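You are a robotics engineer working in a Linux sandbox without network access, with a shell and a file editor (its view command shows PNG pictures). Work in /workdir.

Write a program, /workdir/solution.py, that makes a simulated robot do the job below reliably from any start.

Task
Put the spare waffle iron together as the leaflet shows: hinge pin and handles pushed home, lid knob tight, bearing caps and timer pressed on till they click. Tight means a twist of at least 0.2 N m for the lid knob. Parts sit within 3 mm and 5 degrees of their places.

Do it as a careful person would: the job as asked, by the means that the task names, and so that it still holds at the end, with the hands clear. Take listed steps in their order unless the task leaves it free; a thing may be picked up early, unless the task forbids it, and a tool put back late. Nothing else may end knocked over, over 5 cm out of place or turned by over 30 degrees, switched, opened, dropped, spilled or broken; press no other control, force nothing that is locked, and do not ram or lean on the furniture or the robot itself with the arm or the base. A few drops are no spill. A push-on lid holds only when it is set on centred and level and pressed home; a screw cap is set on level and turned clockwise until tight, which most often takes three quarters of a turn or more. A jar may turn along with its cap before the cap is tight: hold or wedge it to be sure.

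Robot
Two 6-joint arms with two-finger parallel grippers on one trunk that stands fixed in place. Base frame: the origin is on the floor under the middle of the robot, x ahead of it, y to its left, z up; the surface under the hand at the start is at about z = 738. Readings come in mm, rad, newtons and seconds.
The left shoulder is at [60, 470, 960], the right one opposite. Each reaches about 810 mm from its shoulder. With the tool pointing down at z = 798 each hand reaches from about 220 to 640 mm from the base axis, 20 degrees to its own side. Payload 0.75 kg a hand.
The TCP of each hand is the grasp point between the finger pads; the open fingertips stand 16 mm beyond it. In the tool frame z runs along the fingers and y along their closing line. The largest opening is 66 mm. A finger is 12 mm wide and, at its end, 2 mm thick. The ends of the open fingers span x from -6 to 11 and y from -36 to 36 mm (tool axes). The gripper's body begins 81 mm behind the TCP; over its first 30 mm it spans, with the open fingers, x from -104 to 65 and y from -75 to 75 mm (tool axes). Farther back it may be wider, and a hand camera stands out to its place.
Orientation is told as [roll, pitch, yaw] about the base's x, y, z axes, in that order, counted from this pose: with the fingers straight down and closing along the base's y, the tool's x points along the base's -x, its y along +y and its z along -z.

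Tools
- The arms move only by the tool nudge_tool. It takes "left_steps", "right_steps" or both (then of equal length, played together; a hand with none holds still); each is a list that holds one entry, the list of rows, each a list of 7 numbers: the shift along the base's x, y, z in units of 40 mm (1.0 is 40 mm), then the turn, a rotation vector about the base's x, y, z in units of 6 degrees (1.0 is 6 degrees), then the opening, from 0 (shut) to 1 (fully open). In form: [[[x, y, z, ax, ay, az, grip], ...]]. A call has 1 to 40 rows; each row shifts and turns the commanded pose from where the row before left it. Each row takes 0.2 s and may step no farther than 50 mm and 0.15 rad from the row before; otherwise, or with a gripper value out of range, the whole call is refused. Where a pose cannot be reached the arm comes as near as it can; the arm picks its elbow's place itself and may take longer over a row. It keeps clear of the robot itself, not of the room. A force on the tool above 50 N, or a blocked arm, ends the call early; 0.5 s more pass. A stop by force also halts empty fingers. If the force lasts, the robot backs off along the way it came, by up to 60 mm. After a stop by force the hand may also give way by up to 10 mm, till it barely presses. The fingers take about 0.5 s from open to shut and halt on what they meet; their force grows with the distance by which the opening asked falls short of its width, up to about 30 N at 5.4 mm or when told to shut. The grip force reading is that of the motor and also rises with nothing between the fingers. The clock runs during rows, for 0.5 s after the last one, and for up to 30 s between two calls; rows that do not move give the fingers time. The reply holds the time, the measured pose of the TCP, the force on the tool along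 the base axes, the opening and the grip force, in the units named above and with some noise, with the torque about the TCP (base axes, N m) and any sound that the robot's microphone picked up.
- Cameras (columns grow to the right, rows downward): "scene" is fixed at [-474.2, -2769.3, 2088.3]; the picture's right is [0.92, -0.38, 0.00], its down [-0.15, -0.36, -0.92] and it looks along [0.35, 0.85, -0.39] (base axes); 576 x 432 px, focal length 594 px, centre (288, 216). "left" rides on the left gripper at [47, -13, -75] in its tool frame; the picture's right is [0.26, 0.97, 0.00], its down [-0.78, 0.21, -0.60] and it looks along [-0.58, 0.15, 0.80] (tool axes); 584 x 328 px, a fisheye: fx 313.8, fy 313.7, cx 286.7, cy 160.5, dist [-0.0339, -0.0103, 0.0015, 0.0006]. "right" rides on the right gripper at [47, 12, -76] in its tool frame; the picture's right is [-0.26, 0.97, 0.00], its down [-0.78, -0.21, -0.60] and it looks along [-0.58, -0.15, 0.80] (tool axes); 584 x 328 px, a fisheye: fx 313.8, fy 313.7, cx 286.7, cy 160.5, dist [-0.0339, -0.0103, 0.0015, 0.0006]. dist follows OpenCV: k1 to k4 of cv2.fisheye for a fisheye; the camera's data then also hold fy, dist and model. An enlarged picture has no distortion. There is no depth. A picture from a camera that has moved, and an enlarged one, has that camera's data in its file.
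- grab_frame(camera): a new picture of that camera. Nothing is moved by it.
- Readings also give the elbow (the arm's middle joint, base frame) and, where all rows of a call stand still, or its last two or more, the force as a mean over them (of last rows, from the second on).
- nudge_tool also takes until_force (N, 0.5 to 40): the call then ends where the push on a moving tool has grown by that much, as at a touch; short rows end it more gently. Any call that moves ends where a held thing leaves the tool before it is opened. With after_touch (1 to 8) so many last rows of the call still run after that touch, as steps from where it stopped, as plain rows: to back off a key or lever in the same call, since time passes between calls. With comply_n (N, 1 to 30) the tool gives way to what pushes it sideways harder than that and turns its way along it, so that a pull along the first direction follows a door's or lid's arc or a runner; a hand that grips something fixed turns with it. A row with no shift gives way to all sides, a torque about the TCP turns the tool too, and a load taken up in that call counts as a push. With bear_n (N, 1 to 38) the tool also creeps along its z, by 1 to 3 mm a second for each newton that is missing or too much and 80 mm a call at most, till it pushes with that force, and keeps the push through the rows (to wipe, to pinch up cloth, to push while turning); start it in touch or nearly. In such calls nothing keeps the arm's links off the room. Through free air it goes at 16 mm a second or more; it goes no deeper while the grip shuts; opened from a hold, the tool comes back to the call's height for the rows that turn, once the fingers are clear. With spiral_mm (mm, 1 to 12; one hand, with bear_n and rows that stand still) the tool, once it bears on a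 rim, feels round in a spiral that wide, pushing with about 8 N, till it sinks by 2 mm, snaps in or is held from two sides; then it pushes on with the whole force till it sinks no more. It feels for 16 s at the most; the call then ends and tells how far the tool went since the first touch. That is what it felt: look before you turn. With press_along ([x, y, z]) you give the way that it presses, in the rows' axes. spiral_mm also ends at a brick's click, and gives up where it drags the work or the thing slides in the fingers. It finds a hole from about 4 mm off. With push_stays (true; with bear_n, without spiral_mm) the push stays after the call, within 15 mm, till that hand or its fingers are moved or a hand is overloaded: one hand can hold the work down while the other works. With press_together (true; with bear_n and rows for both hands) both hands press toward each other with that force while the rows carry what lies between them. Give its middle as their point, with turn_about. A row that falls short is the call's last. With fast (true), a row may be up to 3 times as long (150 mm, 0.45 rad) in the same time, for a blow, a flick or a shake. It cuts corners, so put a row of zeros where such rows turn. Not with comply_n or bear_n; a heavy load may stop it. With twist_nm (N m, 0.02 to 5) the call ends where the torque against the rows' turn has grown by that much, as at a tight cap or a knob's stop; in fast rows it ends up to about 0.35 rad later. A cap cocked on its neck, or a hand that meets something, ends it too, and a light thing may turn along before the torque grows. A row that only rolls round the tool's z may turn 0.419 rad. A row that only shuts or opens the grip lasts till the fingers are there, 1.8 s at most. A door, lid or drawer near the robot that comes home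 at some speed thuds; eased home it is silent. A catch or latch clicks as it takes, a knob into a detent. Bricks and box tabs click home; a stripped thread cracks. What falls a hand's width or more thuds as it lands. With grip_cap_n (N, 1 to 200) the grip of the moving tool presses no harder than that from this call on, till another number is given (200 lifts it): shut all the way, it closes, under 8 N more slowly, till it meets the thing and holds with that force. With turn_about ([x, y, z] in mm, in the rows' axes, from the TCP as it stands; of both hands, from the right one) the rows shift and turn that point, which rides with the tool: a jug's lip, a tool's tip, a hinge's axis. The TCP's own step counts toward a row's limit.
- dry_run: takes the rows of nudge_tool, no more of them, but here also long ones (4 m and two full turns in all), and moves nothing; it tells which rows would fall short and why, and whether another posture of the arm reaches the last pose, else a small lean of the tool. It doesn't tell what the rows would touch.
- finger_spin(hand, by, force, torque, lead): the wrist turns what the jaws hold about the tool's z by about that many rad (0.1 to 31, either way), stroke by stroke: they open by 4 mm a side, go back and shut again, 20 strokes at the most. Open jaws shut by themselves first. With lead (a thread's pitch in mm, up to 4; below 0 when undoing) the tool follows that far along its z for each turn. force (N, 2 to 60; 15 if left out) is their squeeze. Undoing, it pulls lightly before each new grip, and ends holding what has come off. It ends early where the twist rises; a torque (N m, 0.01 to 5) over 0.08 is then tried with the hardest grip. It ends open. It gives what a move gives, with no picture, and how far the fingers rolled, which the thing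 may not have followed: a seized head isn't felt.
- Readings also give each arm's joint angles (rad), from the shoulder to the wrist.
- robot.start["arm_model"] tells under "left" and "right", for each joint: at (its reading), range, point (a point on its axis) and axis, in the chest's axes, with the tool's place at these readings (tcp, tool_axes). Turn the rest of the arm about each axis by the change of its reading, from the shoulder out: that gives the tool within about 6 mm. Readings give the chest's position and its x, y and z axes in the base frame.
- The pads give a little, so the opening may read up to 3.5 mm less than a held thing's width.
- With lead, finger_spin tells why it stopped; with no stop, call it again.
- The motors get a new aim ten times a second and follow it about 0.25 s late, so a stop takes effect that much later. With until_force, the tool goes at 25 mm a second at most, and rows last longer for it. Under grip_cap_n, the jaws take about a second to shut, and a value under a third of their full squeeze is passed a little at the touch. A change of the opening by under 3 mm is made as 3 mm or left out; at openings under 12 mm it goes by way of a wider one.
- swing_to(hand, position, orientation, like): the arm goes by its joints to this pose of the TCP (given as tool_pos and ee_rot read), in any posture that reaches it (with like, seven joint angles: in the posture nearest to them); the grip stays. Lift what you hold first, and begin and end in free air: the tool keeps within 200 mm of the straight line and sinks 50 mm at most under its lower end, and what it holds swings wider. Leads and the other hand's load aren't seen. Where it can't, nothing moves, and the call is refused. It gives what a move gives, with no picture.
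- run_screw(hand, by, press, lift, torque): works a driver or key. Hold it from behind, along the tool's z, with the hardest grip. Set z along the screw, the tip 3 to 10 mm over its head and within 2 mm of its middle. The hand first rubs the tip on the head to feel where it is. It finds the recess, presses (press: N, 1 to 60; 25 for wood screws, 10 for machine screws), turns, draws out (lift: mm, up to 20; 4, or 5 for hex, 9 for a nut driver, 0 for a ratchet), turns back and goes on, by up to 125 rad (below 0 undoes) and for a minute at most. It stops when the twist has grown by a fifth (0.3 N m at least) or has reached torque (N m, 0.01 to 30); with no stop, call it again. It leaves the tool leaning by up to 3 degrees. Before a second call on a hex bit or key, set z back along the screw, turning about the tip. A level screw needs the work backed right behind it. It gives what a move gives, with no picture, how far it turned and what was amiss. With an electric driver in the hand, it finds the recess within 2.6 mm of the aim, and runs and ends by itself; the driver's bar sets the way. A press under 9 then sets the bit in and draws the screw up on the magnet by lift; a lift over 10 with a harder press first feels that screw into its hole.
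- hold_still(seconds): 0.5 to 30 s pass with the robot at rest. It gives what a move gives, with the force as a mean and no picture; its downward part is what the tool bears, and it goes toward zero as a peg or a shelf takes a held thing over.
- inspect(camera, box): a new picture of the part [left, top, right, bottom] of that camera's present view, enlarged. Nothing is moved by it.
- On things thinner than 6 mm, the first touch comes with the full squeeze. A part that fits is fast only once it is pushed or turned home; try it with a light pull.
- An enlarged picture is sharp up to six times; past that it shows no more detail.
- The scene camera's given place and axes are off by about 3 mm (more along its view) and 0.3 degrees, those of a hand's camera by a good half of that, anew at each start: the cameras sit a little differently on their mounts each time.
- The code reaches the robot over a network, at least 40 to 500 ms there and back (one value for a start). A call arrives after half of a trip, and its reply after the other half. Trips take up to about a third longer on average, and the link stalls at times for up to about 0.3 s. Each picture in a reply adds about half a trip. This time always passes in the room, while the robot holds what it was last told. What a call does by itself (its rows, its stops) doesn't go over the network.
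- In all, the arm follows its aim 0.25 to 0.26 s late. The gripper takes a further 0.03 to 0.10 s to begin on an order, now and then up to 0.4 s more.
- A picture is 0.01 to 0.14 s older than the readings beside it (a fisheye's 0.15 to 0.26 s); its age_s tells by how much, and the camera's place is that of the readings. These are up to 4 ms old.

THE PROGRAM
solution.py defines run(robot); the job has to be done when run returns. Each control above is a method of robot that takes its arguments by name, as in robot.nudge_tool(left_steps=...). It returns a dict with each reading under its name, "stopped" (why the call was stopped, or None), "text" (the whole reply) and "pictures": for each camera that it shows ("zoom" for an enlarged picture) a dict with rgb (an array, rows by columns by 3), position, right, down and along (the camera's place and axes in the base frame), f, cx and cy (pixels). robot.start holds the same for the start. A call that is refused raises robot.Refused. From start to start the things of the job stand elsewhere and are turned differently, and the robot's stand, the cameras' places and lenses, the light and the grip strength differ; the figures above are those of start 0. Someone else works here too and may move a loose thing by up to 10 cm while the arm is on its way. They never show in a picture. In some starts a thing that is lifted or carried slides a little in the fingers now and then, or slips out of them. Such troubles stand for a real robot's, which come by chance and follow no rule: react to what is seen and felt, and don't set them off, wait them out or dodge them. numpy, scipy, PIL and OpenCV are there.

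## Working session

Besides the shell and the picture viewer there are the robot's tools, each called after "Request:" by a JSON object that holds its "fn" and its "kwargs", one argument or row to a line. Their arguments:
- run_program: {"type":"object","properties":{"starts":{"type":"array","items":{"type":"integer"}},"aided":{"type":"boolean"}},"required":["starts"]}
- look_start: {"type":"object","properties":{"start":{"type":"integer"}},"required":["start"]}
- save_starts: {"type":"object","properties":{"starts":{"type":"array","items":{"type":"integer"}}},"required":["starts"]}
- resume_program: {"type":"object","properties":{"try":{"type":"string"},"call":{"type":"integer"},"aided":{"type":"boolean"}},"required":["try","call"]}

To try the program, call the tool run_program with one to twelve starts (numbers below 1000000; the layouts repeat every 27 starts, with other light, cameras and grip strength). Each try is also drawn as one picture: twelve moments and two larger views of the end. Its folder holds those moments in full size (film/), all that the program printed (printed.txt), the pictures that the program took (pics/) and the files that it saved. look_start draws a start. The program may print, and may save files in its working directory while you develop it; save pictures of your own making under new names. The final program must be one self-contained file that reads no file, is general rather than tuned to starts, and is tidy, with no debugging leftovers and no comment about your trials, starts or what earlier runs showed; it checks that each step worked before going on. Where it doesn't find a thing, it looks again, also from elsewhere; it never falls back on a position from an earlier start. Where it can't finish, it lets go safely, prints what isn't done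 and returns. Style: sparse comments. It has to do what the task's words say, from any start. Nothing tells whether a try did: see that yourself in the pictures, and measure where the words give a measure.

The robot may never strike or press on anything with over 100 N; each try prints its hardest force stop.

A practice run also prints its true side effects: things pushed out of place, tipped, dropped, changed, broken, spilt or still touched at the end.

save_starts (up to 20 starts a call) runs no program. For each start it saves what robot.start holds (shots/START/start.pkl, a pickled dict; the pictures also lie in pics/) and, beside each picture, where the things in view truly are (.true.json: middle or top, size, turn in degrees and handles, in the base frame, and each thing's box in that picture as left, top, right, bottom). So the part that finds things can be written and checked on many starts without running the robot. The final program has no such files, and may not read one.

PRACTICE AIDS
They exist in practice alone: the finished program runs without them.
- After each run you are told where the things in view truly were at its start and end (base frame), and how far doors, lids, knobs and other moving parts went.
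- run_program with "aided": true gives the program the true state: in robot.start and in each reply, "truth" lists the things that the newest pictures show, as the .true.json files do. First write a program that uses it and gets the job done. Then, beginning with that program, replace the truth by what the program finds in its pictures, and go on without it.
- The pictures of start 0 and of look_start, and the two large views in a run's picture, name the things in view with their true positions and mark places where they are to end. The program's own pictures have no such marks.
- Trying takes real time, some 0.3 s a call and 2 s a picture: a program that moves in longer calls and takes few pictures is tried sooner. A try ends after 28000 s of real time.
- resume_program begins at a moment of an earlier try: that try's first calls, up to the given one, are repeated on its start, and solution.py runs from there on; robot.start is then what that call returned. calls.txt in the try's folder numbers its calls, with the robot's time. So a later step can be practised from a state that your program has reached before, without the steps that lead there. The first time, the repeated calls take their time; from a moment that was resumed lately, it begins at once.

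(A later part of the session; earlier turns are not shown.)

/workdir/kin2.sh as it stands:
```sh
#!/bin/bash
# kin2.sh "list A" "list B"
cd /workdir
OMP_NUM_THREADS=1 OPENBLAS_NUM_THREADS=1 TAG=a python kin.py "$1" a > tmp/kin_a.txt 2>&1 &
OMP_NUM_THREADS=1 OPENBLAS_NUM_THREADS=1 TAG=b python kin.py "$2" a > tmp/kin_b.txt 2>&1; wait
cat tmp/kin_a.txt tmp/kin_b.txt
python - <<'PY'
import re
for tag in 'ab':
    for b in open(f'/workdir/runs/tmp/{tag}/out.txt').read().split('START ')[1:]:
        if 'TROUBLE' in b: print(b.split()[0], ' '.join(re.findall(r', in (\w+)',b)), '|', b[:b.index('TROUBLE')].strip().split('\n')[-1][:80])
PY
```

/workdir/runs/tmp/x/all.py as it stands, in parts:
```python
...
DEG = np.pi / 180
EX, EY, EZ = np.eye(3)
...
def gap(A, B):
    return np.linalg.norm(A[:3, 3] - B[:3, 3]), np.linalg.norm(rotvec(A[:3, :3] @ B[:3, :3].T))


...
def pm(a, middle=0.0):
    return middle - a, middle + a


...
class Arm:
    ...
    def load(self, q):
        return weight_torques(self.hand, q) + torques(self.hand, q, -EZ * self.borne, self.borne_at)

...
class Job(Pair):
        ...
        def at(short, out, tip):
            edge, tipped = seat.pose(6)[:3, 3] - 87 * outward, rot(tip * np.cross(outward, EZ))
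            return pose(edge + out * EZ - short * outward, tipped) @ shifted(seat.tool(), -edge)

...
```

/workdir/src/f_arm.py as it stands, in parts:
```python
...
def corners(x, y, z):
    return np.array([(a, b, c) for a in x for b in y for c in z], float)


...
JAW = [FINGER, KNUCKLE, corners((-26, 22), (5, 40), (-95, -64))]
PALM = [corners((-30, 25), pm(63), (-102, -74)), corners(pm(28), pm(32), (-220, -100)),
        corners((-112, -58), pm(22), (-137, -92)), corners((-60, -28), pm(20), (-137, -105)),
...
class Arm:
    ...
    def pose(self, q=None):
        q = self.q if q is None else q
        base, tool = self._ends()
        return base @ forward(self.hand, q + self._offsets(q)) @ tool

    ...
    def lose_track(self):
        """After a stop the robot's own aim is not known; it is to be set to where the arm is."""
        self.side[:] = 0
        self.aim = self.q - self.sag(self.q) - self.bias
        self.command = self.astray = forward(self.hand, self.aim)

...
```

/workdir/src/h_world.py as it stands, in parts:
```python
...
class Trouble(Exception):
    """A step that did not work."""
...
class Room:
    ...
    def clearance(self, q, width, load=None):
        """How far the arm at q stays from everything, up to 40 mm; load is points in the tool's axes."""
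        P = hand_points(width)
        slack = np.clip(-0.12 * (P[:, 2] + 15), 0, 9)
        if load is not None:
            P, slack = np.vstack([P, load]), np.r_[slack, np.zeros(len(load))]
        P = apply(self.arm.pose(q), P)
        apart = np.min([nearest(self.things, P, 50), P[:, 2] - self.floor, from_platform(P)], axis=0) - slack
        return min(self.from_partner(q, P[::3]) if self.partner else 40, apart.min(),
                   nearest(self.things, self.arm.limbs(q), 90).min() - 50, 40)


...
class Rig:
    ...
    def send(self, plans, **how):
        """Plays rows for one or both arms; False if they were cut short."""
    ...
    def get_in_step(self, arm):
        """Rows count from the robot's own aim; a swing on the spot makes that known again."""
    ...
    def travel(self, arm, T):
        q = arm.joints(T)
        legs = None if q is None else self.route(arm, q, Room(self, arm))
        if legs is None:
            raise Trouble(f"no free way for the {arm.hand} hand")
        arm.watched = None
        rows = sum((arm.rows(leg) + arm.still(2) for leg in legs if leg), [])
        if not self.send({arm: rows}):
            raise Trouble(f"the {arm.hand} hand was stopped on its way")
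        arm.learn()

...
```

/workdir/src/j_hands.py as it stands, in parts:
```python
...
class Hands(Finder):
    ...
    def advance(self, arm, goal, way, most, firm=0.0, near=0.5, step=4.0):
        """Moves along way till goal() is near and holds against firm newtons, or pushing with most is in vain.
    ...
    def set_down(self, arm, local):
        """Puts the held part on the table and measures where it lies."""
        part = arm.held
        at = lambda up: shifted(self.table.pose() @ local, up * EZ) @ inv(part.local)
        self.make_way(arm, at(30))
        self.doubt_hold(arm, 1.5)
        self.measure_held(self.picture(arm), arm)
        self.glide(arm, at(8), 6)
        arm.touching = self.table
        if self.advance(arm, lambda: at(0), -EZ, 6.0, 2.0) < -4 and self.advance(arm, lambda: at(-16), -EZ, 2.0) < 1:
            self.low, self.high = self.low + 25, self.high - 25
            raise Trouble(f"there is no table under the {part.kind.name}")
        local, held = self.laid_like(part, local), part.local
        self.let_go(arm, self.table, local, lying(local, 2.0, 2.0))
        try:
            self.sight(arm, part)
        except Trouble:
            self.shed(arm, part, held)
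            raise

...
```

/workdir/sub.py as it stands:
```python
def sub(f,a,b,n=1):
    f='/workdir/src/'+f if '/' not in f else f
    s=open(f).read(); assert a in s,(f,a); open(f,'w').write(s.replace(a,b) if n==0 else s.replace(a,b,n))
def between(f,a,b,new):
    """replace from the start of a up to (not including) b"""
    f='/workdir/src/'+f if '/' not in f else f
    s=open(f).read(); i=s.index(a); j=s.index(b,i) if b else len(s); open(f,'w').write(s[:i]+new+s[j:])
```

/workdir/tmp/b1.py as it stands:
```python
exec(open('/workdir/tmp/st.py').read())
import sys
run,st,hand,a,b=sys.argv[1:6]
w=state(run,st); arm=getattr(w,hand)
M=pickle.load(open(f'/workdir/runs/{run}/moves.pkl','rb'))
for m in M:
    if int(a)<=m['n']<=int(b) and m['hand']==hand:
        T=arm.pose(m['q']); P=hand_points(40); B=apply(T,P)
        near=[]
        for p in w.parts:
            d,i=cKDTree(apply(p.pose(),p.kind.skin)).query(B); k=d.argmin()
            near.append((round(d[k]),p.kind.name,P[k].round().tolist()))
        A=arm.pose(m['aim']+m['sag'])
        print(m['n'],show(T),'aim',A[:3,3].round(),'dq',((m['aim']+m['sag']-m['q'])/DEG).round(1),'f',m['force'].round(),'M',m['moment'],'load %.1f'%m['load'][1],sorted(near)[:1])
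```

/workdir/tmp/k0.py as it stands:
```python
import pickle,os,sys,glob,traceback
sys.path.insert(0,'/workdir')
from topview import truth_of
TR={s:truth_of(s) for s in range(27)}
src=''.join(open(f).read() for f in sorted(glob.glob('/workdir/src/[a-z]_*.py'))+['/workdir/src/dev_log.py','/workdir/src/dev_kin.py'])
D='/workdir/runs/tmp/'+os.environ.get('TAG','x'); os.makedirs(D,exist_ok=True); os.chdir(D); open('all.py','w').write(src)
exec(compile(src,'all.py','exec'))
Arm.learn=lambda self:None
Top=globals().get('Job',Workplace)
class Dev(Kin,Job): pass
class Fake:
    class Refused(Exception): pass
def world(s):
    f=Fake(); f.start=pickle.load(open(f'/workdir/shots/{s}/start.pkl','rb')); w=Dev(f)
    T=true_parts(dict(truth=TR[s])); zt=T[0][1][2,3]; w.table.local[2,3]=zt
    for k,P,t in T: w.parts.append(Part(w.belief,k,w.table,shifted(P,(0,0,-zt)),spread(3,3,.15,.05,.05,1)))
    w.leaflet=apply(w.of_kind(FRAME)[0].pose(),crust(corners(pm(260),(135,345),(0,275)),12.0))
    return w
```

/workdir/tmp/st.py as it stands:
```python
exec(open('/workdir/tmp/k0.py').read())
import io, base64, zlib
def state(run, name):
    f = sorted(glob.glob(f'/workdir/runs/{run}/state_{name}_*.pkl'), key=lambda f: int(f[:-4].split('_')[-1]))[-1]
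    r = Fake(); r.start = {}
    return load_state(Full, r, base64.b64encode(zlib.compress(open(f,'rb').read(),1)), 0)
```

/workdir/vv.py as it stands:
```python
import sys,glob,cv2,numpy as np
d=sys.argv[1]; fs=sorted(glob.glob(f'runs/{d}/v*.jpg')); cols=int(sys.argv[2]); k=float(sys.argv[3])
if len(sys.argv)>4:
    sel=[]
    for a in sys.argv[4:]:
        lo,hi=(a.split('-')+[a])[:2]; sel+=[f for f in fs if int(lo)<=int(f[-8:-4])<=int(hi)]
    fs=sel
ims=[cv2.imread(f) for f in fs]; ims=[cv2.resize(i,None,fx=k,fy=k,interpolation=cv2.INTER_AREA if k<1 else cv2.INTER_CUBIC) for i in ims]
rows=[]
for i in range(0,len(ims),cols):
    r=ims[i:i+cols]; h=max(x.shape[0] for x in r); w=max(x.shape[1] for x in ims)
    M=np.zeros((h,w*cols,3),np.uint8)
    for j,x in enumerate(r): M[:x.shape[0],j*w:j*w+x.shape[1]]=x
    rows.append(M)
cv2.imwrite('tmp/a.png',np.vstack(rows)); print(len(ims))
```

```bash
cd /workdir && python tmp/b1.py 055_start54 s9 left 835 866 | cut -c1-150; cat > tmp/b3.py <<'EOF'
exec(open('/workdir/tmp/st.py').read())
rows=[]
for f in sorted(glob.glob('/workdir/runs/0[45][0-9]_*/moves.pkl')):
    if f.split('/')[3]<'047': continue
    M=pickle.load(open(f,'rb'))
    for m in M:
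        if m['free']:
            dq=(m['aim']+m['sag']+m['bias']-m['q'])/DEG
            s=np.max(np.abs(dq)/(0.7,1.9,1.5,1.6,1.6,3))
            if s>1: rows.append((s,f.split('/')[3],m['n'],m['hand'],dq.round(1),m['force'].round().tolist(),m['moment']))
print(len(rows))
for r in sorted(rows,key=lambda r:-r[0])[:22]: print('%.1f'%r[0],*r[1:])
EOF
python tmp/b3.py
```

```text
865 (302.2 48.8 973.5 | -171.7 31.1 138.6) aim [300.  51. 976.] dq [ 0.1 -0.7  0.7  0.1 -0.3 -0.3] f [  6. -11.  -1.] M [-0.18 -0.21 -0.02] load 6.1 [
400
10.3 055_start54 864 right [ 7.2  0.8  1.   2.4  0.9 -0.6] [19.0, -11.0, 10.0] [-0.26 -0.01 -0.27]
2.5 051_start32 70 right [-0.2  2.7 -3.8  0.3  2.   0.3] [-13.0, -2.0, -1.0] [-0.08 -0.07 -0.02]
2.4 049_start25 28 left [ 0.2  2.7 -3.6  0.3  1.5 -0.1] [-14.0, 14.0, -7.0] [-0.13 -0.31  0.11]
2.2 051_start41 28 left [-0.1  2.6 -3.3 -0.5  1.2 -0.1] [-8.0, 15.0, -4.0] [0.13 0.22 0.  ]
2.1 051_start30 73 left [-0.  -0.9  3.2  0.1 -1.4 -0.2] [-16.0, 10.0, -6.0] [-0.21 -0.29  0.  ]
2.1 055_start26 954 right [-0.  -0.4  3.1 -0.1 -1.9 -0. ] [1.0, -1.0, 4.0] [ 0.24  0.15 -0.02]
2.0 055_start21 835 right [ 1.4  0.7 -0.7 -0.1 -0.3  1.3] [-5.0, -5.0, -3.0] [-0.26  0.12  0.01]
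2.0 055_start57 705 left [ 0.2  1.9 -3.   0.   1.2  0.4] [-14.0, 7.0, 1.0] [ 0.25  0.23 -0.14]
2.0 051_start38 556 left [ 0.   2.6 -3.  -0.1  1.7 -0.8] [-11.0, 17.0, -9.0] [-0.12 -0.2   0.15]
1.9 049_start25 52 right [ 0.1 -2.1  2.9 -0.3 -1.4 -0.2] [13.0, 11.0, 6.0] [-0.13  0.28 -0.02]
1.9 055_start54 1535 right [ 1.3 -0.2  0.5 -0.5 -0.3  0.9] [3.0, -1.0, 4.0] [ 0.08  0.27 -0.03]
1.8 051_start31 852 left [-1.3 -1.3 -0.8 -0.2  0.7 -1.2] [1.0, -0.0, -6.0] [-0.11 -0.33 -0.04]
1.8 051_start31 571 right [ 0.1 -1.9  2.7  0.4 -1.1 -0.5] [17.0, 18.0, 1.0] [-0.23  0.06  0.06]
1.8 051_start31 66 right [-0.   0.2 -2.7  0.2  1.9 -0.3] [14.0, 12.0, 1.0] [-0.2   0.03 -0.02]
1.8 055_start21 820 right [-1.2 -0.8  1.   0.4 -0.  -1.3] [8.0, 0.0, 2.0] [-0.12 -0.11 -0.02]
1.8 051_start30 27 left [ 0.  -2.3  2.6  0.1 -0.4 -0.2] [18.0, -16.0, 6.0] [-0.16 -0.33  0.07]
1.7 049_start28 838 right [-0.6  0.4  0.4  2.8 -0.1 -3.8] [1.0, -0.0, 4.0] [0.02 0.13 0.02]
1.7 055_start54 1343 right [ 1.2 -0.1  0.1 -0.4 -0.1  1.6] [5.0, -0.0, 3.0] [0.02 0.11 0.  ]
1.7 054_start49 32 left [ 0.   2.3 -2.6 -0.5  1.5  0.4] [-12.0, 19.0, -6.0] [-0.27 -0.05 -0.11]
1.7 055_start54 1058 left [-1.2 -0.4 -0.6  0.4  0.7 -1.5] [0.0, -0.0, -5.0] [-0.24 -0.14 -0.01]
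1.7 049_start34 956 left [ 1.2 -1.   0.6  0.2 -0.2  0.5] [15.0, -6.0, -10.0] [ 0.11  0.17 -0.02]
1.7 055_start73 1021 right [ 0.1  0.3  2.5  0.2 -1.5  0.1] [2.0, -1.0, 4.0] [0.09 0.24 0.  ]
```

```bash
cd /workdir && python tmp/b1.py 055_start54 s9 left 815 866 | tail -3 | cut -c1-150; sed -n '979,996p' runs/055_start54/out.txt | cut -c1-150; rm -f tmp/a.png; python vv.py 055_start54 2 1 862 866 867 870
```

```text
824 (283.7 481.9 1032.9 | -179.9 -0.0 179.6) aim [ 281.  480. 1031.] dq [ 0.4 -0.6  0.8  0.1 -0.2  0.4] f [8. 0. 3.] M [-0.09 -0.21 -0.02] load 2.4 [(
832 (298.0 -42.0 933.7 | -170.5 40.4 134.1) aim [299. -48. 928.] dq [ 0.3  1.5 -1.2 -1.  -0.2  0.9] f [-5. 10.  1.] M [0.22 0.04 0.02] load 7.4 [(47, 
865 (302.2 48.8 973.5 | -171.7 31.1 138.6) aim [300.  51. 976.] dq [ 0.1 -0.7  0.7  0.1 -0.3 -0.3] f [  6. -11.  -1.] M [-0.18 -0.21 -0.02] load 6.1 [
   held w23.7 (0.5 -0.2 0.0 | -0.3 6.2 0.3)
    v866 r lid           BAD m0.30 n195 s19.2 d(3.1 0.5 1.4 | 1.0 -2.4 -0.5) err [-2.57  8.31 95.67] 4.5
    v866 r lid           BAD m0.36 n197 s 8.5 d(-2.5 4.5 4.9 | 6.6 4.6 -0.4) err [-2.57  8.31 95.67] 4.5
    v866 r lid           BAD m0.52 n199 s 8.6 d(23.4 7.7 -25.9 | 5.4 -29.5 -6.6) err [-2.57  8.31 95.67] 4.5
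    v867 l lid           BAD m0.28 n160 s 7.4 d(-1.2 0.1 1.9 | 0.5 2.8 0.8) err [-2.57  8.31 95.67] 4.5
    v867 l lid           BAD m0.44 n151 s11.5 d(-6.2 2.5 11.3 | -1.7 8.1 -4.1) err [-2.57  8.31 95.67] 4.5
    v867 l lid           BAD m0.49 n164 s27.8 d(40.5 13.4 -18.2 | 3.5 -26.3 -9.3) err [-2.57  8.31 95.67] 4.5
    v867 l housing       BAD m0.51 n248 s21.2 d(0.4 -1.7 -0.4 | 0.4 -0.0 -0.1) err [ 1.22 -0.52  5.77] 0.4
    v867 l bossed grid   BAD m0.37 n182 s15.1 d(-0.4 -2.0 -0.6 | 0.1 -0.3 -1.1) err [ 3.58 -2.24  8.54] 0.0
    v867 l housing       BAD m0.53 n252 s16.7 d(0.4 -3.7 -0.3 | 0.7 -0.0 -1.0) err [ 1.22 -0.52  5.77] 0.4
    v867 l bossed grid   BAD m0.51 n186 s23.3 d(-4.8 -5.9 0.7 | 1.3 0.4 -0.1) err [ 3.58 -2.24  8.54] 0.0
    v867 l housing       BAD m0.55 n252 s19.1 d(0.4 -3.0 -0.2 | 1.2 -0.1 -0.9) err [ 1.22 -0.52  5.77] 0.4
    v867 l bossed grid   BAD m0.51 n186 s17.7 d(-5.1 -5.9 0.8 | 1.6 0.6 -0.2) err [ 3.58 -2.24  8.54] 0.0
    v867 l frame         ok  m0.70 n150 s 7.2 d(0.7 0.3 -0.3 | -0.1 -0.1 -0.1) err [-0.34  0.05 -0.36] 0.3
    v867 l bearing cap   ok  m0.69 n112 s 1.8 d(0.3 0.1 -0.6 | 0.5 -0.5 0.4) err [-2.18 -0.23  0.51] 0.5
    v867 l eared grid    BAD m0.29 n 85 s19.3 d(-0.6 -0.7 -0.6 | -0.2 -0.3 -0.1) err [-0.05 -1.58  7.81] 0.2
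    v867 l drip pan      ok  m0.71 n 57 s24.1 d(0.2 2.2 0.3 | -0.6 0.4 -0.0) err [-0.61 -0.48 -1.35] 0.6
TROUBLE c867 Trouble('the lid is not seen against its seat') | <lambda> do_step fit_lid install line_up study
3
```

View /workdir/tmp/a.png

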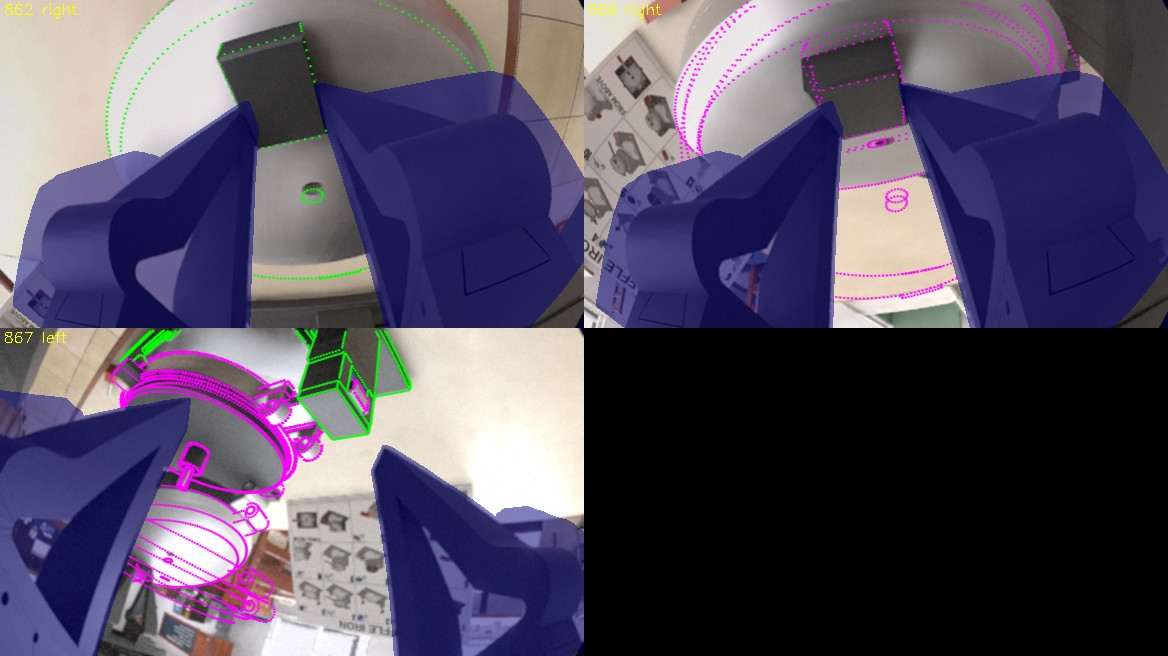

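```bash
cd /workdir && grep -n "clearance(" src/[a-z]_*.py | cut -c1-170; cat > tmp/p.py <<'EOF'
from sub import *
sub('f_arm.py','corners((-30, 25), pm(63), (-102, -74))','corners((-28, 24), pm(75), (-102, -77))')
sub('h_world.py','''np.r_[slack, np.zeros(len(load))]''','''np.r_[slack, np.minimum(0.08 * np.linalg.norm(load, axis=1), 12)]''')
sub('h_world.py','''        if not self.send({arm: rows}):
            raise Trouble(f"the {arm.hand} hand was stopped on its way")
''','''        if not self.send({arm: rows}) or arm.force[2] > 18 or gap(arm.pose(), T)[0] > 50:
            arm.lose_track()
            self.get_in_step(arm)
            raise Trouble(f"the {arm.hand} hand was stopped on its way")
''')
sub('j_hands.py','''        if self.advance(arm, lambda: at(0), -EZ, 6.0, 2.0) < -4 and self.advance(arm, lambda: at(-16), -EZ, 2.0) < 1:
''','''        above = self.advance(arm, lambda: at(0), -EZ, 6.0, 2.0)
        if above > 14 + 2 * self.tries:
            raise Trouble(f"something is in the way of the {part.kind.name}")
        if above < -4 and self.advance(arm, lambda: at(-16), -EZ, 2.0) < 1:
''')
EOF
PYTHONPATH=. python tmp/p.py; cat src/i_survey.py | sed -n '1,215p'
```

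```text
src/h_world.py:56:    def clearance(self, q, width, load=None):
src/h_world.py:186:        ends = [(arm.pose(e)[:3, 3], min(room.clearance(e, width, load), 26) - 2) for e in (arm.q, q)]
src/h_world.py:206:                worst = min(worst, (room.clearance(p, width, load) - need) / (2 + 0.45 * max(need, 0)))
src/h_world.py:248:            if room.clearance(arm.joints(T), 66, self.load_of(arm)) > 25:
src/j_hands.py:119:                    and rooms[arm, without].clearance(arm.joints(at), grip.opening) > 1.0)
src/j_hands.py:145:                if rooms[arm].clearance(arm.joints(T @ pose(-grip.gap * EZ)), grip.opening) > 0.5:
src/l_pair.py:37:                    spare = [room.clearance(arm.joints(T @ g.T), g.opening) for T in (start, seat.pose(seat.short + 3))]
src/l_pair.py:81:            if cost < np.inf and all(room.clearance(arm.joints(T @ grip.T), grip.opening) > 3 for T in poses):


# ---------------------------------------------------------------- looking over the table

LARGE = (FRAME, EARED, BOSSED, LID, HOUSING, PAN)
SMALL = (BLOCK, HANDLE, PIN, TIMER, CAP, KNOB)
PAIRS = (BLOCK, HANDLE, CAP)
LOOKS = {"right": ((400, -560), (690, -620), (640, -360), (590, -150), (380, -260), (380, -80)),
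         "left": ((400, 260), (680, 380), (630, 140), (560, -80), (380, -20))}
MIDDLES = ((600, -150), (660, -230), (560, -60), (700, -80), (500, -260), (450, -100), (600, 80), (600, -400))
STENCILS = {}
HOLLOW = np.array([(-36.5, y, z) for y in range(-5, 6, 2) for z in range(7, 14)])
RIM = np.array([(-36.8, y, z) for y in pm(10.3) for z in range(3, 18, 2)]
               + [(-36.8, y, z) for y in range(-9, 10, 2) for z in pm(8.2, 10)])
BLANK = {PAN: np.array([(x, y, 2.5) for x in range(-70, 71, 7) for y in range(-60, 61, 7)]),
         BOSSED: np.array([r * u + 15.5 * EZ for u in around(8) for r in range(45, 78, 6)])}


def clutter(fit, kind):
    """What counts against a plain part, whose few edges fit much else: edges where its face should be blank."""
    if kind not in BLANK:
        return 0.0
    P = apply(fit.C, BLANK[kind])
    shown = fit.view.inside(fit.view.cam.pixels(P))
    for shape, C in [(fit.shape, fit.C), *fit.others]:
        shown &= ~shape.hides(apply(inv(C), P), inv(C)[:3, 3])
    u, v = fit.view.cam.pixels(P)[shown].round().astype(int).T
    return max(0.05, (fit.view.edge_maps(2)[:, v, u].max(0) > 0.5).sum() / (shown.sum() + 1))


def telltale(kind, X):
    """The edges that tell a part from one that is much like it, or from itself turned round."""
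    x, y, z = X.T
    return {EARED: abs(y) > 88, HOUSING: (z > 28) | (x > 182), PAN: z > 17, LID: abs(x) > 97,
            KNOB: (z > 16) | (z < 1)}.get(kind, z > 16)


def by_pieces(fit, kind):
    """For each third of a part and for its telltale: the share that is in view, and how much of that fits."""
    eye = inv(fit.C)[:3, 3]
    X, seen, _ = fit.shape.facing(eye)
    seen[seen] = ~fit.shape.hides(X[seen], eye)
    along = X[:, np.ptp(X[:, :2], axis=0).argmax()]
    third = np.digitize(along, np.percentile(along[seen], (33, 67)))
    pieces = np.array([third == 0, third == 1, third == 2, telltale(kind, X)])
    t = fit.trace(9999)
    if len(t.uv) < 12:
        return np.zeros((2, 4))
    t.search(4)
    trust = t.pull(fit.C, max(1.0, 0.25 * fit.view.cam.f[0] / np.linalg.norm(eye)))[1]
    shown = pieces[:, t.index].sum(1)
    return shown / (pieces[:, seen].sum(1) + 1e-9), pieces[:, t.index] @ trust / (shown + 1e-9)


class Trial:
    """A kind of part tried at a place in a view."""

    def __init__(self, kind, local, fit, bar):
        self.kind, self.local, self.fit, self.rank, self.good = kind, local, fit, 0.0, False
        if fit.shown > (60 if kind in LARGE else 10) and fit.strain < 30:
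            shares, fits = by_pieces(fit, kind)
            worth = fit.worth() - max(0.0, 0.5 - tint(fit.view, kind, fit.C)) - clutter(fit, kind)
            self.rank = worth + 0.4 * (fits[3] - 0.5) * (shares[3] > 0.2) - 0.07 * (kind in BLANK)
            self.good = worth > bar and fits.min() > 0.35 and shares.min() > (0.4 if kind in LARGE else 0.7)


class Finder(Rig):
    def __init__(self, robot):
        super().__init__(robot)
        self.probe = Part(self.belief, KNOB, self.table, np.eye(4), np.zeros((6, 6)))
        self.turn, self.leads, self.handled, self.dropped = 0, [], [], []

    def of_kind(self, kind):
        return [p for p in self.parts if p.kind is kind]

    def missing(self):
        return [k for k in LARGE + SMALL if len(self.of_kind(k)) < 1 + (k in PAIRS)]

    def unexplained(self, view, claimed=()):
        """The pixels that show no known thing."""
        back, other = inv(view.arm.eye.pose()), self.other(view.arm)
        covered = np.zeros(view.free.shape, np.uint8)
        clouds = [(apply(p.pose(), p.kind.coarse), 7) for p in self.parts] + [(P, 7) for P in claimed] + [
            (self.leaflet, 11), (apply(other.pose(), hand_points(66)), 15), (other.limbs(), 45)]
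        for P, radius in clouds:
            P = apply(back, P)
            P = P[P[:, 2] > 20]
            sizes = radius * view.cam.f[0] / np.linalg.norm(P, axis=1)
            for uv, size in zip(view.cam.pixels(P).round().astype(int).tolist(), sizes.round().astype(int).tolist()):
                cv2.circle(covered, uv, size, 1, -1)
        return covered == 0

    def candidates(self, view, kind, free):
        if kind not in STENCILS:
            STENCILS[kind] = [(rest, Stencil(kind, rest)) for rest in [UPRIGHT] + toppled(kind)]
        eye, found = inv(self.table.pose()) @ view.arm.eye.pose(), []
        low = np.maximum(eye[:2, 3] - 430, (260 if kind in LARGE else 200, -860))
        high = np.minimum(eye[:2, 3] + 430, (880, 620))
        for rest, stencil in STENCILS[kind][:None if self.turn or kind in self.handled else 1]:
            sweep = Sweep(view, inv(eye), stencil, low, high, free)
            places = sweep.places(kind.turns if abs(rest[2, 2]) > 0.5 else 1, 2 if kind in LARGE else 3)
            found += [(score, [T @ rest for T in poses]) for score, poses in places]
        return [(score, poses) for score, poses in found if np.linalg.norm((poses[0] - eye)[:3, 3]) < 600]

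    def anywhere(self, kind, local):
        """How little is known of a part's pose at first; a large one that was dropped may lean on something."""
        return lying(local, 60, 30) + spread(0, 0, 8, 5, 5, 0) * (kind in LARGE and kind in self.dropped)

    def trial(self, view, kind, local, leeway):
        probe = self.probe
        probe.kind, probe.shape = kind, kind.shape
        probe.put(self.table, local, self.anywhere(kind, local))
        wide = self.expect(view, probe)
        sight, up = unit(kind.shape.middle - inv(wide.C0)[:3, 3]), local[2, :3]
        pinned = np.zeros((6, 6))
        pinned[:3, :3] = (np.eye(3) - np.outer(sight, sight)) / leeway ** 2
        pinned[3:, 3:] = np.outer(up, up) * (kind.shape.size / leeway) ** 2
        S = np.linalg.inv(np.linalg.inv(wide.S) + pinned)
        wide.C = Fit(view, kind.shape, wide.C0, (S + S.T) / 2, wide.others).best(self.belief.dice).C
        return Trial(kind, local, wide.refine(), 0.58 - 0.04 * self.turn)

    def adopt(self, trial):
        kind, local, fit, view = trial.kind, trial.local, trial.fit, trial.fit.view
        part = next((p for p in self.lost if p.kind is kind), None)
        if part is None:
            part = Part(self.belief, kind, self.table, local, self.anywhere(kind, local))
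        else:
            self.lost.remove(part)
            part.put(self.table, local, self.anywhere(kind, local))
        self.belief.take(view.arm.eye, part, fit)
        part.trust, part.sense = 1, 0.0
        self.parts.append(part)
        self.record(view, part, fit, True)
        self.check_ends(view, part)

    def crowded(self, kind, local):
        P = apply(self.table.pose() @ local, kind.coarse)
        return any((nearest(cKDTree(apply(p.pose(), p.kind.coarse)[:, :2]), P[:, :2], 6) < 6).mean() > 0.2
                   for p in self.parts if p.parent is self.table)

    def find_large(self, view):
        """The best fit goes first; one that is too little in view is not taken, but keeps others off its place."""
        free, claimed = self.unexplained(view), []
        hints = [(kind, view.arm.eye.pose(), self.table.pose() @ T) for kind in self.missing() if kind in LARGE
                 for score, poses in self.candidates(view, kind, free) if score > 0.2 for T in poses]
        while hints:
            trials = [self.trial(view, kind, self.sighted_anew(view, eye, T), 5.0) for kind, eye, T in hints]
            self.noted(view, trials)
            best = max(trials, key=lambda t: t.rank)
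            if best.good:
                self.adopt(best)
            elif best.rank > 0.55:
                claimed.append(apply(view.arm.eye.pose() @ best.fit.C, best.kind.coarse))
                self.follow_up(best)
            hints = [h for h, t in zip(hints, trials) if t.rank > 0.35 and t.kind in self.missing()
                     and t is not best and (gap(t.local, best.local)[0] > 100 or best.rank < 0.55 and not best.good)]
        return claimed

    def sighted_anew(self, view, eye, T):
        """The place on the table that a view shows where it showed T, when its camera was thought to be at eye."""
        now = inv(self.table.pose()) @ view.arm.eye.pose()
        T = now @ inv(eye) @ T
        return flat(*(now + (T - now) * now[2, 3] / (now - T)[2, 3])[:2, 3], 0, yaw_of(T))

    def find_small(self, view, claimed):
        """Each place that may show a small part is enlarged, and all kinds that come into question are tried on it."""
        free, arm = self.unexplained(view, claimed), view.arm
        hints = [(score, kind, T) for kind in self.missing() if kind in SMALL
                 for score, poses in self.candidates(view, kind, free) if score > 0.45 for T in poses]
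        for _, _, at in sorted(hints, key=lambda h: -h[0]):
            here = [h for h in hints if gap(h[2], at)[0] < 25]
            hints = [h for h in hints if gap(h[2], at)[0] >= 25]
            here = [(kind, T) for _, kind, T in here if kind in self.missing() and not self.crowded(kind, T)]
            if here:
                close = self.picture(arm, apply(self.table.pose() @ at, (0, 0, 15)), 130)
                trials = [self.trial(close, kind, T, 3.0) for kind, T in here]
                self.noted(close, trials)
                best = max(trials, key=lambda t: t.rank)
                if best.good:
                    self.adopt(best)
                else:
                    self.follow_up(best)

    def follow_up(self, trial):
        if trial.rank > 0.68 - 0.06 * self.turn:
            self.leads.append((trial.kind, trial.fit.view.arm.eye.pose() @ trial.fit.C))

    def noted(self, view, trials):
        pass

    def check_ends(self, view, part):
        """A handle is open, and so dark, at one end only; True if it turns out to lie the other way round."""
        if part.kind is not HANDLE:
            return False
        now = self.expect(view, part)
        fits = [max((Fit(view, part.shape, now.C @ flat(x, 0, 0, yaw), spread(2, 0.5, 0.5, 0.3, 0.3, 1), now.others)
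                     .best(self.belief.dice) for x in (0, -7.3)), key=Fit.worth) for yaw in (np.pi, 0)]
        for k, fit in zip(BOTH, fits):
            part.sense += 1.5 * k * fit.match
            sight = inv(fit.C)[:3, 3] - HOLLOW.mean(0)
            pixels = -unit(sight)[0] * 12 * view.cam.f[0] / np.linalg.norm(sight)
            P = apply(fit.C, np.vstack([HOLLOW, RIM]))
            hidden = any(shape.hides(apply(inv(C), P), inv(C)[:3, 3]).any() for shape, C in now.others)
            if pixels > 9 and view.inside(view.cam.pixels(P)).all() and not hidden:
                u, v = view.cam.pixels(P).round().astype(int).T
                hollow, rim = np.split(view.rgb[v, u].max(1) + 4.0, [len(HOLLOW)])
                part.sense += k * (0.7 - min(1.0, np.percentile(hollow, 25) / np.median(rim))) * min(pixels / 25, 1.5)
                self.noted_end(view, part, k, pixels, np.percentile(hollow, 25) / np.median(rim))
        if part.sense < 0:
            part.sense = -part.sense
            turned = flat((inv(now.C) @ fits[0].C)[0, 3], 0, 0, np.pi)
            part.put(part.parent, part.local @ turned, spread(1.5, 1.5, 0.5, 0.5, 0.5, 1.5))
            return True
        return False
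```

```bash
cd /workdir && cat kin.py | head -40; ls -la tmp/kin_a.txt; cp tmp/kin_a.txt tmp/kin_a_old.txt; cp tmp/kin_b.txt tmp/kin_b_old.txt; head -5 tmp/kin_a_old.txt | cut -c1-200
```

```text
import pickle,os,sys,glob,traceback
sys.path.insert(0,'/workdir')
from topview import truth_of
TR={s:truth_of(s) for s in range(27)}
src=''.join(open(f).read() for f in sorted(glob.glob('/workdir/src/[a-z]_*.py'))+['/workdir/src/dev_log.py','/workdir/src/dev_kin.py'])
D='/workdir/runs/tmp/'+os.environ.get('TAG','x'); os.makedirs(D,exist_ok=True); os.chdir(D); open('all.py','w').write(src)
exec(compile(src,'all.py','exec'))
Arm.learn=lambda self:None
Top=globals().get('Job',Workplace)
class Dev(Kin,Top): pass
class Fake:
    class Refused(Exception): pass
def draw(w,k=0.33):
    im=np.full((int(760*k),int(1560*k),3),255,np.uint8)
    px=lambda P:((np.c_[680-P[:,1],920-P[:,0]])*k).astype(int)
    for sy in (470,-470): cv2.circle(im,tuple(px(np.array([[60,sy]]))[0].tolist()),int(560*k),(180,220,180),1)
    cv2.polylines(im,[px(apply(w.axes,[(*p,0) for p in rectangle((w.low[0],w.high[0]),(w.low[1],w.high[1]))]))],True,(200,200,200))
    COL={BLOCK:(255,100,0),CAP:(0,0,0),HANDLE:(0,0,255),PIN:(255,0,255),KNOB:(60,60,60),TIMER:(0,160,160)}
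    for p in w.parts:
        for u,v in px(apply(p.pose(),p.kind.skin)):
            if 0<=v<im.shape[0] and 0<=u<im.shape[1]: im[v,u]=COL.get(p.kind,(150,150,150))
    return im
ims=[]
for s in eval(sys.argv[1]):
    f=Fake(); f.start=pickle.load(open(f'/workdir/shots/{s}/start.pkl','rb')); w=Dev(f); t0=time.process_time()
    T=true_parts(dict(truth=TR[s])); zt=T[0][1][2,3]; w.table.local[2,3]=zt
    for k,P,t in T: w.parts.append(Part(w.belief,k,w.table,shifted(P,(0,0,-zt)),spread(3,3,.15,.05,.05,1)))
    w.leaflet=apply(w.of_kind(FRAME)[0].pose(),crust(corners(pm(260),(135,345),(0,275)),12.0))
    say('START',s); res='ok'; im=None
    try:
        for arm in w.arms: w.rest(arm)
        w.plan_table(); w.attempt(w.prepare, 3); im=draw(w)
        if len(sys.argv)>2: st=w.steps(); w.assemble(st); w.check_over(st); w.stand_back()
    except Trouble as e: res=w.doing+": "+str(e); im=None; say('TROUBLE',e); traceback.print_exc(file=OUT)
    print(s,len(T),res,'calls',w.calls,'pics',w.pics,'cpu %.0f'%(time.process_time()-t0),w.frame.pose()[:2,3],flush=True)
    im=draw(w) if im is None else im; cv2.putText(im,'%d %s'%(s,res),(5,15),0,0.5,(0,0,0)); ims.append(im)
while len(ims)%4: ims.append(ims[0]*0)
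cv2.imwrite('a.png',np.vstack([np.hstack(ims[i:i+4]) for i in range(0,len(ims),4)]))
-rw-r--r-- 1 agent agent 271 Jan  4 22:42 tmp/kin_a.txt
 mv hou   both housi [470. 277.] -123 1.3 (-116, 30, 31, 10.4) (232, 20, 14, 10.7)   both eared [455. 147.] -52 3.4 (-64, 40, 17, 11.3) (0, 30, 6, 10.8)   trouble bossed grid the bossed grid is too fa
5 15 ok calls 800 pics 216 cpu 67 [ 441.3  -132.49]
```

```bash
cd /workdir && sed -n '215,345p' src/i_survey.py; (./kin2.sh "range(0,27,2)" "range(1,27,2)" > tmp/kin_new.txt 2>&1 &) ; sleep 5
```

```text
    def noted_end(self, *a):
        pass

    def measure_all(self, view, but=None, within=420):
        """Checks the parts near the camera; one that is missed in plain view too often counts as lost."""
        eye = view.arm.eye.pose()[:3, 3]
        near = [p for p in self.parts if p is not but and np.linalg.norm(p.centre() - eye) < within]
        for part in sorted(near, key=lambda p: (p.trust < 2, -p.shape.size)):
            if part.trust < 2 and not self.in_plain_view(view, part):
                continue
            seen = self.measure(view, part, 0.41 if part.trust > 1 else 0.51 - 0.03 * self.turn)
            part.trust = min(3, part.trust + (seen is True) - (seen is False and self.in_plain_view(view, part)))
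            if part.trust <= 0 and part.parent is self.table and not part.fitted:
                self.lose(part)

    def scan(self, arm):
        view = self.picture(arm)
        self.measure_all(view, within=640)
        self.find_small(view, self.find_large(view))

    def find_mouth(self, arm, part):
        """Looks at a handle from one of its ends."""
        sideways = lambda T: -abs(unit((T @ arm.eye.local)[:3, 3] - part.centre()) @ part.pose()[:3, 0])
        poses = [T for far in (230, 300, 380) for T in self.viewpoints(arm, part.centre(), far, (45, 35, 55))]
        if self.go_to_any(arm, sorted(poses, key=lambda T: sideways(T) + 0.1 * self.belief.dice.rand())):
            self.measure_all(self.picture(arm))
            close = self.picture(arm, part.centre(), 110)
            if part in self.parts and self.measure(close, part) and self.check_ends(close, part):
                self.measure(close, part)

    def in_plain_view(self, view, part):
        fit = self.expect(view, part)
        return by_pieces(fit, part.kind)[0].mean() > 0.7 and np.linalg.norm(fit.C[:3, 3]) < 540

    def look_at(self, arm, at, distance):
        at = at + self.belief.dice.randn(3) * (20, 20, 0) * self.turn
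        steepness = np.roll((70, 60, 50, 40), -self.turn)
        if self.go_to_any(arm, self.viewpoints(arm, at, distance, steepness, (290, 120))):
            self.scan(arm)

    def spot_frame(self, view):
        known, self.parts = self.parts, []
        trials = [self.trial(view, FRAME, T @ flat(0, 0, 0, np.pi * (T[0, 1] < 0)), 5.0)
                  for _, poses in self.candidates(view, FRAME, view.free) for T in poses]
        self.parts = known
        self.noted(view, trials)
        best = max(trials, key=lambda t: t.rank, default=None)
        if best is None or not best.good:
            return False
        if self.parts:
            fit = self.expect(view, self.parts[0])
            fit.C = best.fit.C
            self.belief.take(view.arm.eye, self.parts[0], fit.refine())
            self.record(view, self.parts[0], fit, True)
            return fit.strain < 25
        self.adopt(best)
        return True

    def view_frame(self, arm, wrists):
        """Measures the frame with the wrist turned in some ways; returns how often that worked."""
        frame, seen = self.parts[0], 0
        for wrist in wrists:
            self.leaflet = apply(frame.pose(), crust(corners(pm(260), (135, 345), (0, 275)), 12.0))
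            rated = [(np.abs(arm.joints(T)[3::2] - wrist).sum() + max(0, far - 480) / 60, T)
                     for far in (400, 480, 560, 640)
                     for T in self.viewpoints(arm, frame.centre(), far, (60, 70, 50, 40))]
            if self.go_to_any(arm, [T for _, T in sorted(rated, key=lambda r: r[0])]):
                seen += bool(self.measure(self.picture(arm), frame, 0.5))
        return seen

    def get_bearings(self, arm):
        """A hand's camera points some degrees off at first; views of the frame from several sides tell how far."""
        before, parts = self.belief.snapshot(), list(self.parts)
        for k, spot in enumerate(MIDDLES):
            self.turn = k // 3
            at = (parts[0].centre() + (*np.subtract(spot, MIDDLES[0]) / 3, 0) if parts
                  else apply(self.table.pose(), (*spot, 0)))
            steepness = np.roll((70, 60, 50, 40), -self.turn)
            poses = [T for far in (450, 540) for T in self.viewpoints(arm, at, far, steepness, (290, 120))]
            if self.go_to_any(arm, poses):
                if self.spot_frame(self.picture(arm)) and self.view_frame(arm, ((0.5, 1), (-0.5, -1), (0, 0))) > 1:
                    self.parts[0].trust = 3
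                    return
            self.belief.restore(before)
            self.parts = list(parts)
        raise Trouble("the frame is not found")

    def look_round(self):
        """Looks over the table till each part has been seen twice, in each round from other places."""
        self.handled = [p.kind for p in self.lost]
        arms = self.arms if self.lost and self.lost[0].centre()[1] > 0 else self.arms[::-1]
        for self.turn in range(4):
            for arm in arms:
                mine = lambda T: outreach(arm.hand, T) < outreach(self.other(arm).hand, T)
                self.leads += [(p.kind, p.pose()) for p in self.lost if mine(p.pose()) and not self.turn]
                looks = list(LOOKS[arm.hand])
                for _ in range(16):
                    self.leads = [(k, T) for k, T in self.leads if k in self.missing()]
                    lead = next((k for k, (_, T) in enumerate(self.leads) if mine(T)), None)
                    if lead is not None and (self.lost or not looks):
                        kind, T = self.leads.pop(lead)
                        self.look_at(arm, apply(T, kind.shape.middle), 300 + kind.shape.size)
                        self.leads = [(k, B) for k, B in self.leads if gap(T, B)[0] > 60]
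                    elif looks and self.missing():
                        self.look_at(arm, apply(self.table.pose(), (*looks.pop(0), 0)), 450 - 35 * self.turn)
                for part in list(self.parts):
                    if part in self.parts and part.trust < 2 and mine(part.pose()):
                        self.look_at(arm, part.centre(), 260 + part.shape.size)
                for part in self.of_kind(HANDLE):
                    if part.sense < 0.33 and mine(part.pose()) and not part.fitted:
                        self.find_mouth(arm, part)
                self.rest(arm)
        self.turn = 0

    def survey(self):
        """Finds all parts; one that stays missing may have been taken for another, so those are sought anew too."""
        self.look_round()
        sizes = {kind in LARGE for kind in self.missing()}
        if sizes:
            for part in list(self.parts):
                if part.parent is self.table and part.kind is not FRAME and (part.kind in LARGE) in sizes:
                    self.lose(part)
            self.look_round()
        if self.missing():
            raise Missing("not found: " + ", ".join(kind.name for kind in self.missing()))

    def find_anew(self, part):
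        """Forgets how a part lies, as it may have been mistaken for itself turned over or round."""
        self.lose(part)
        self.survey()
```

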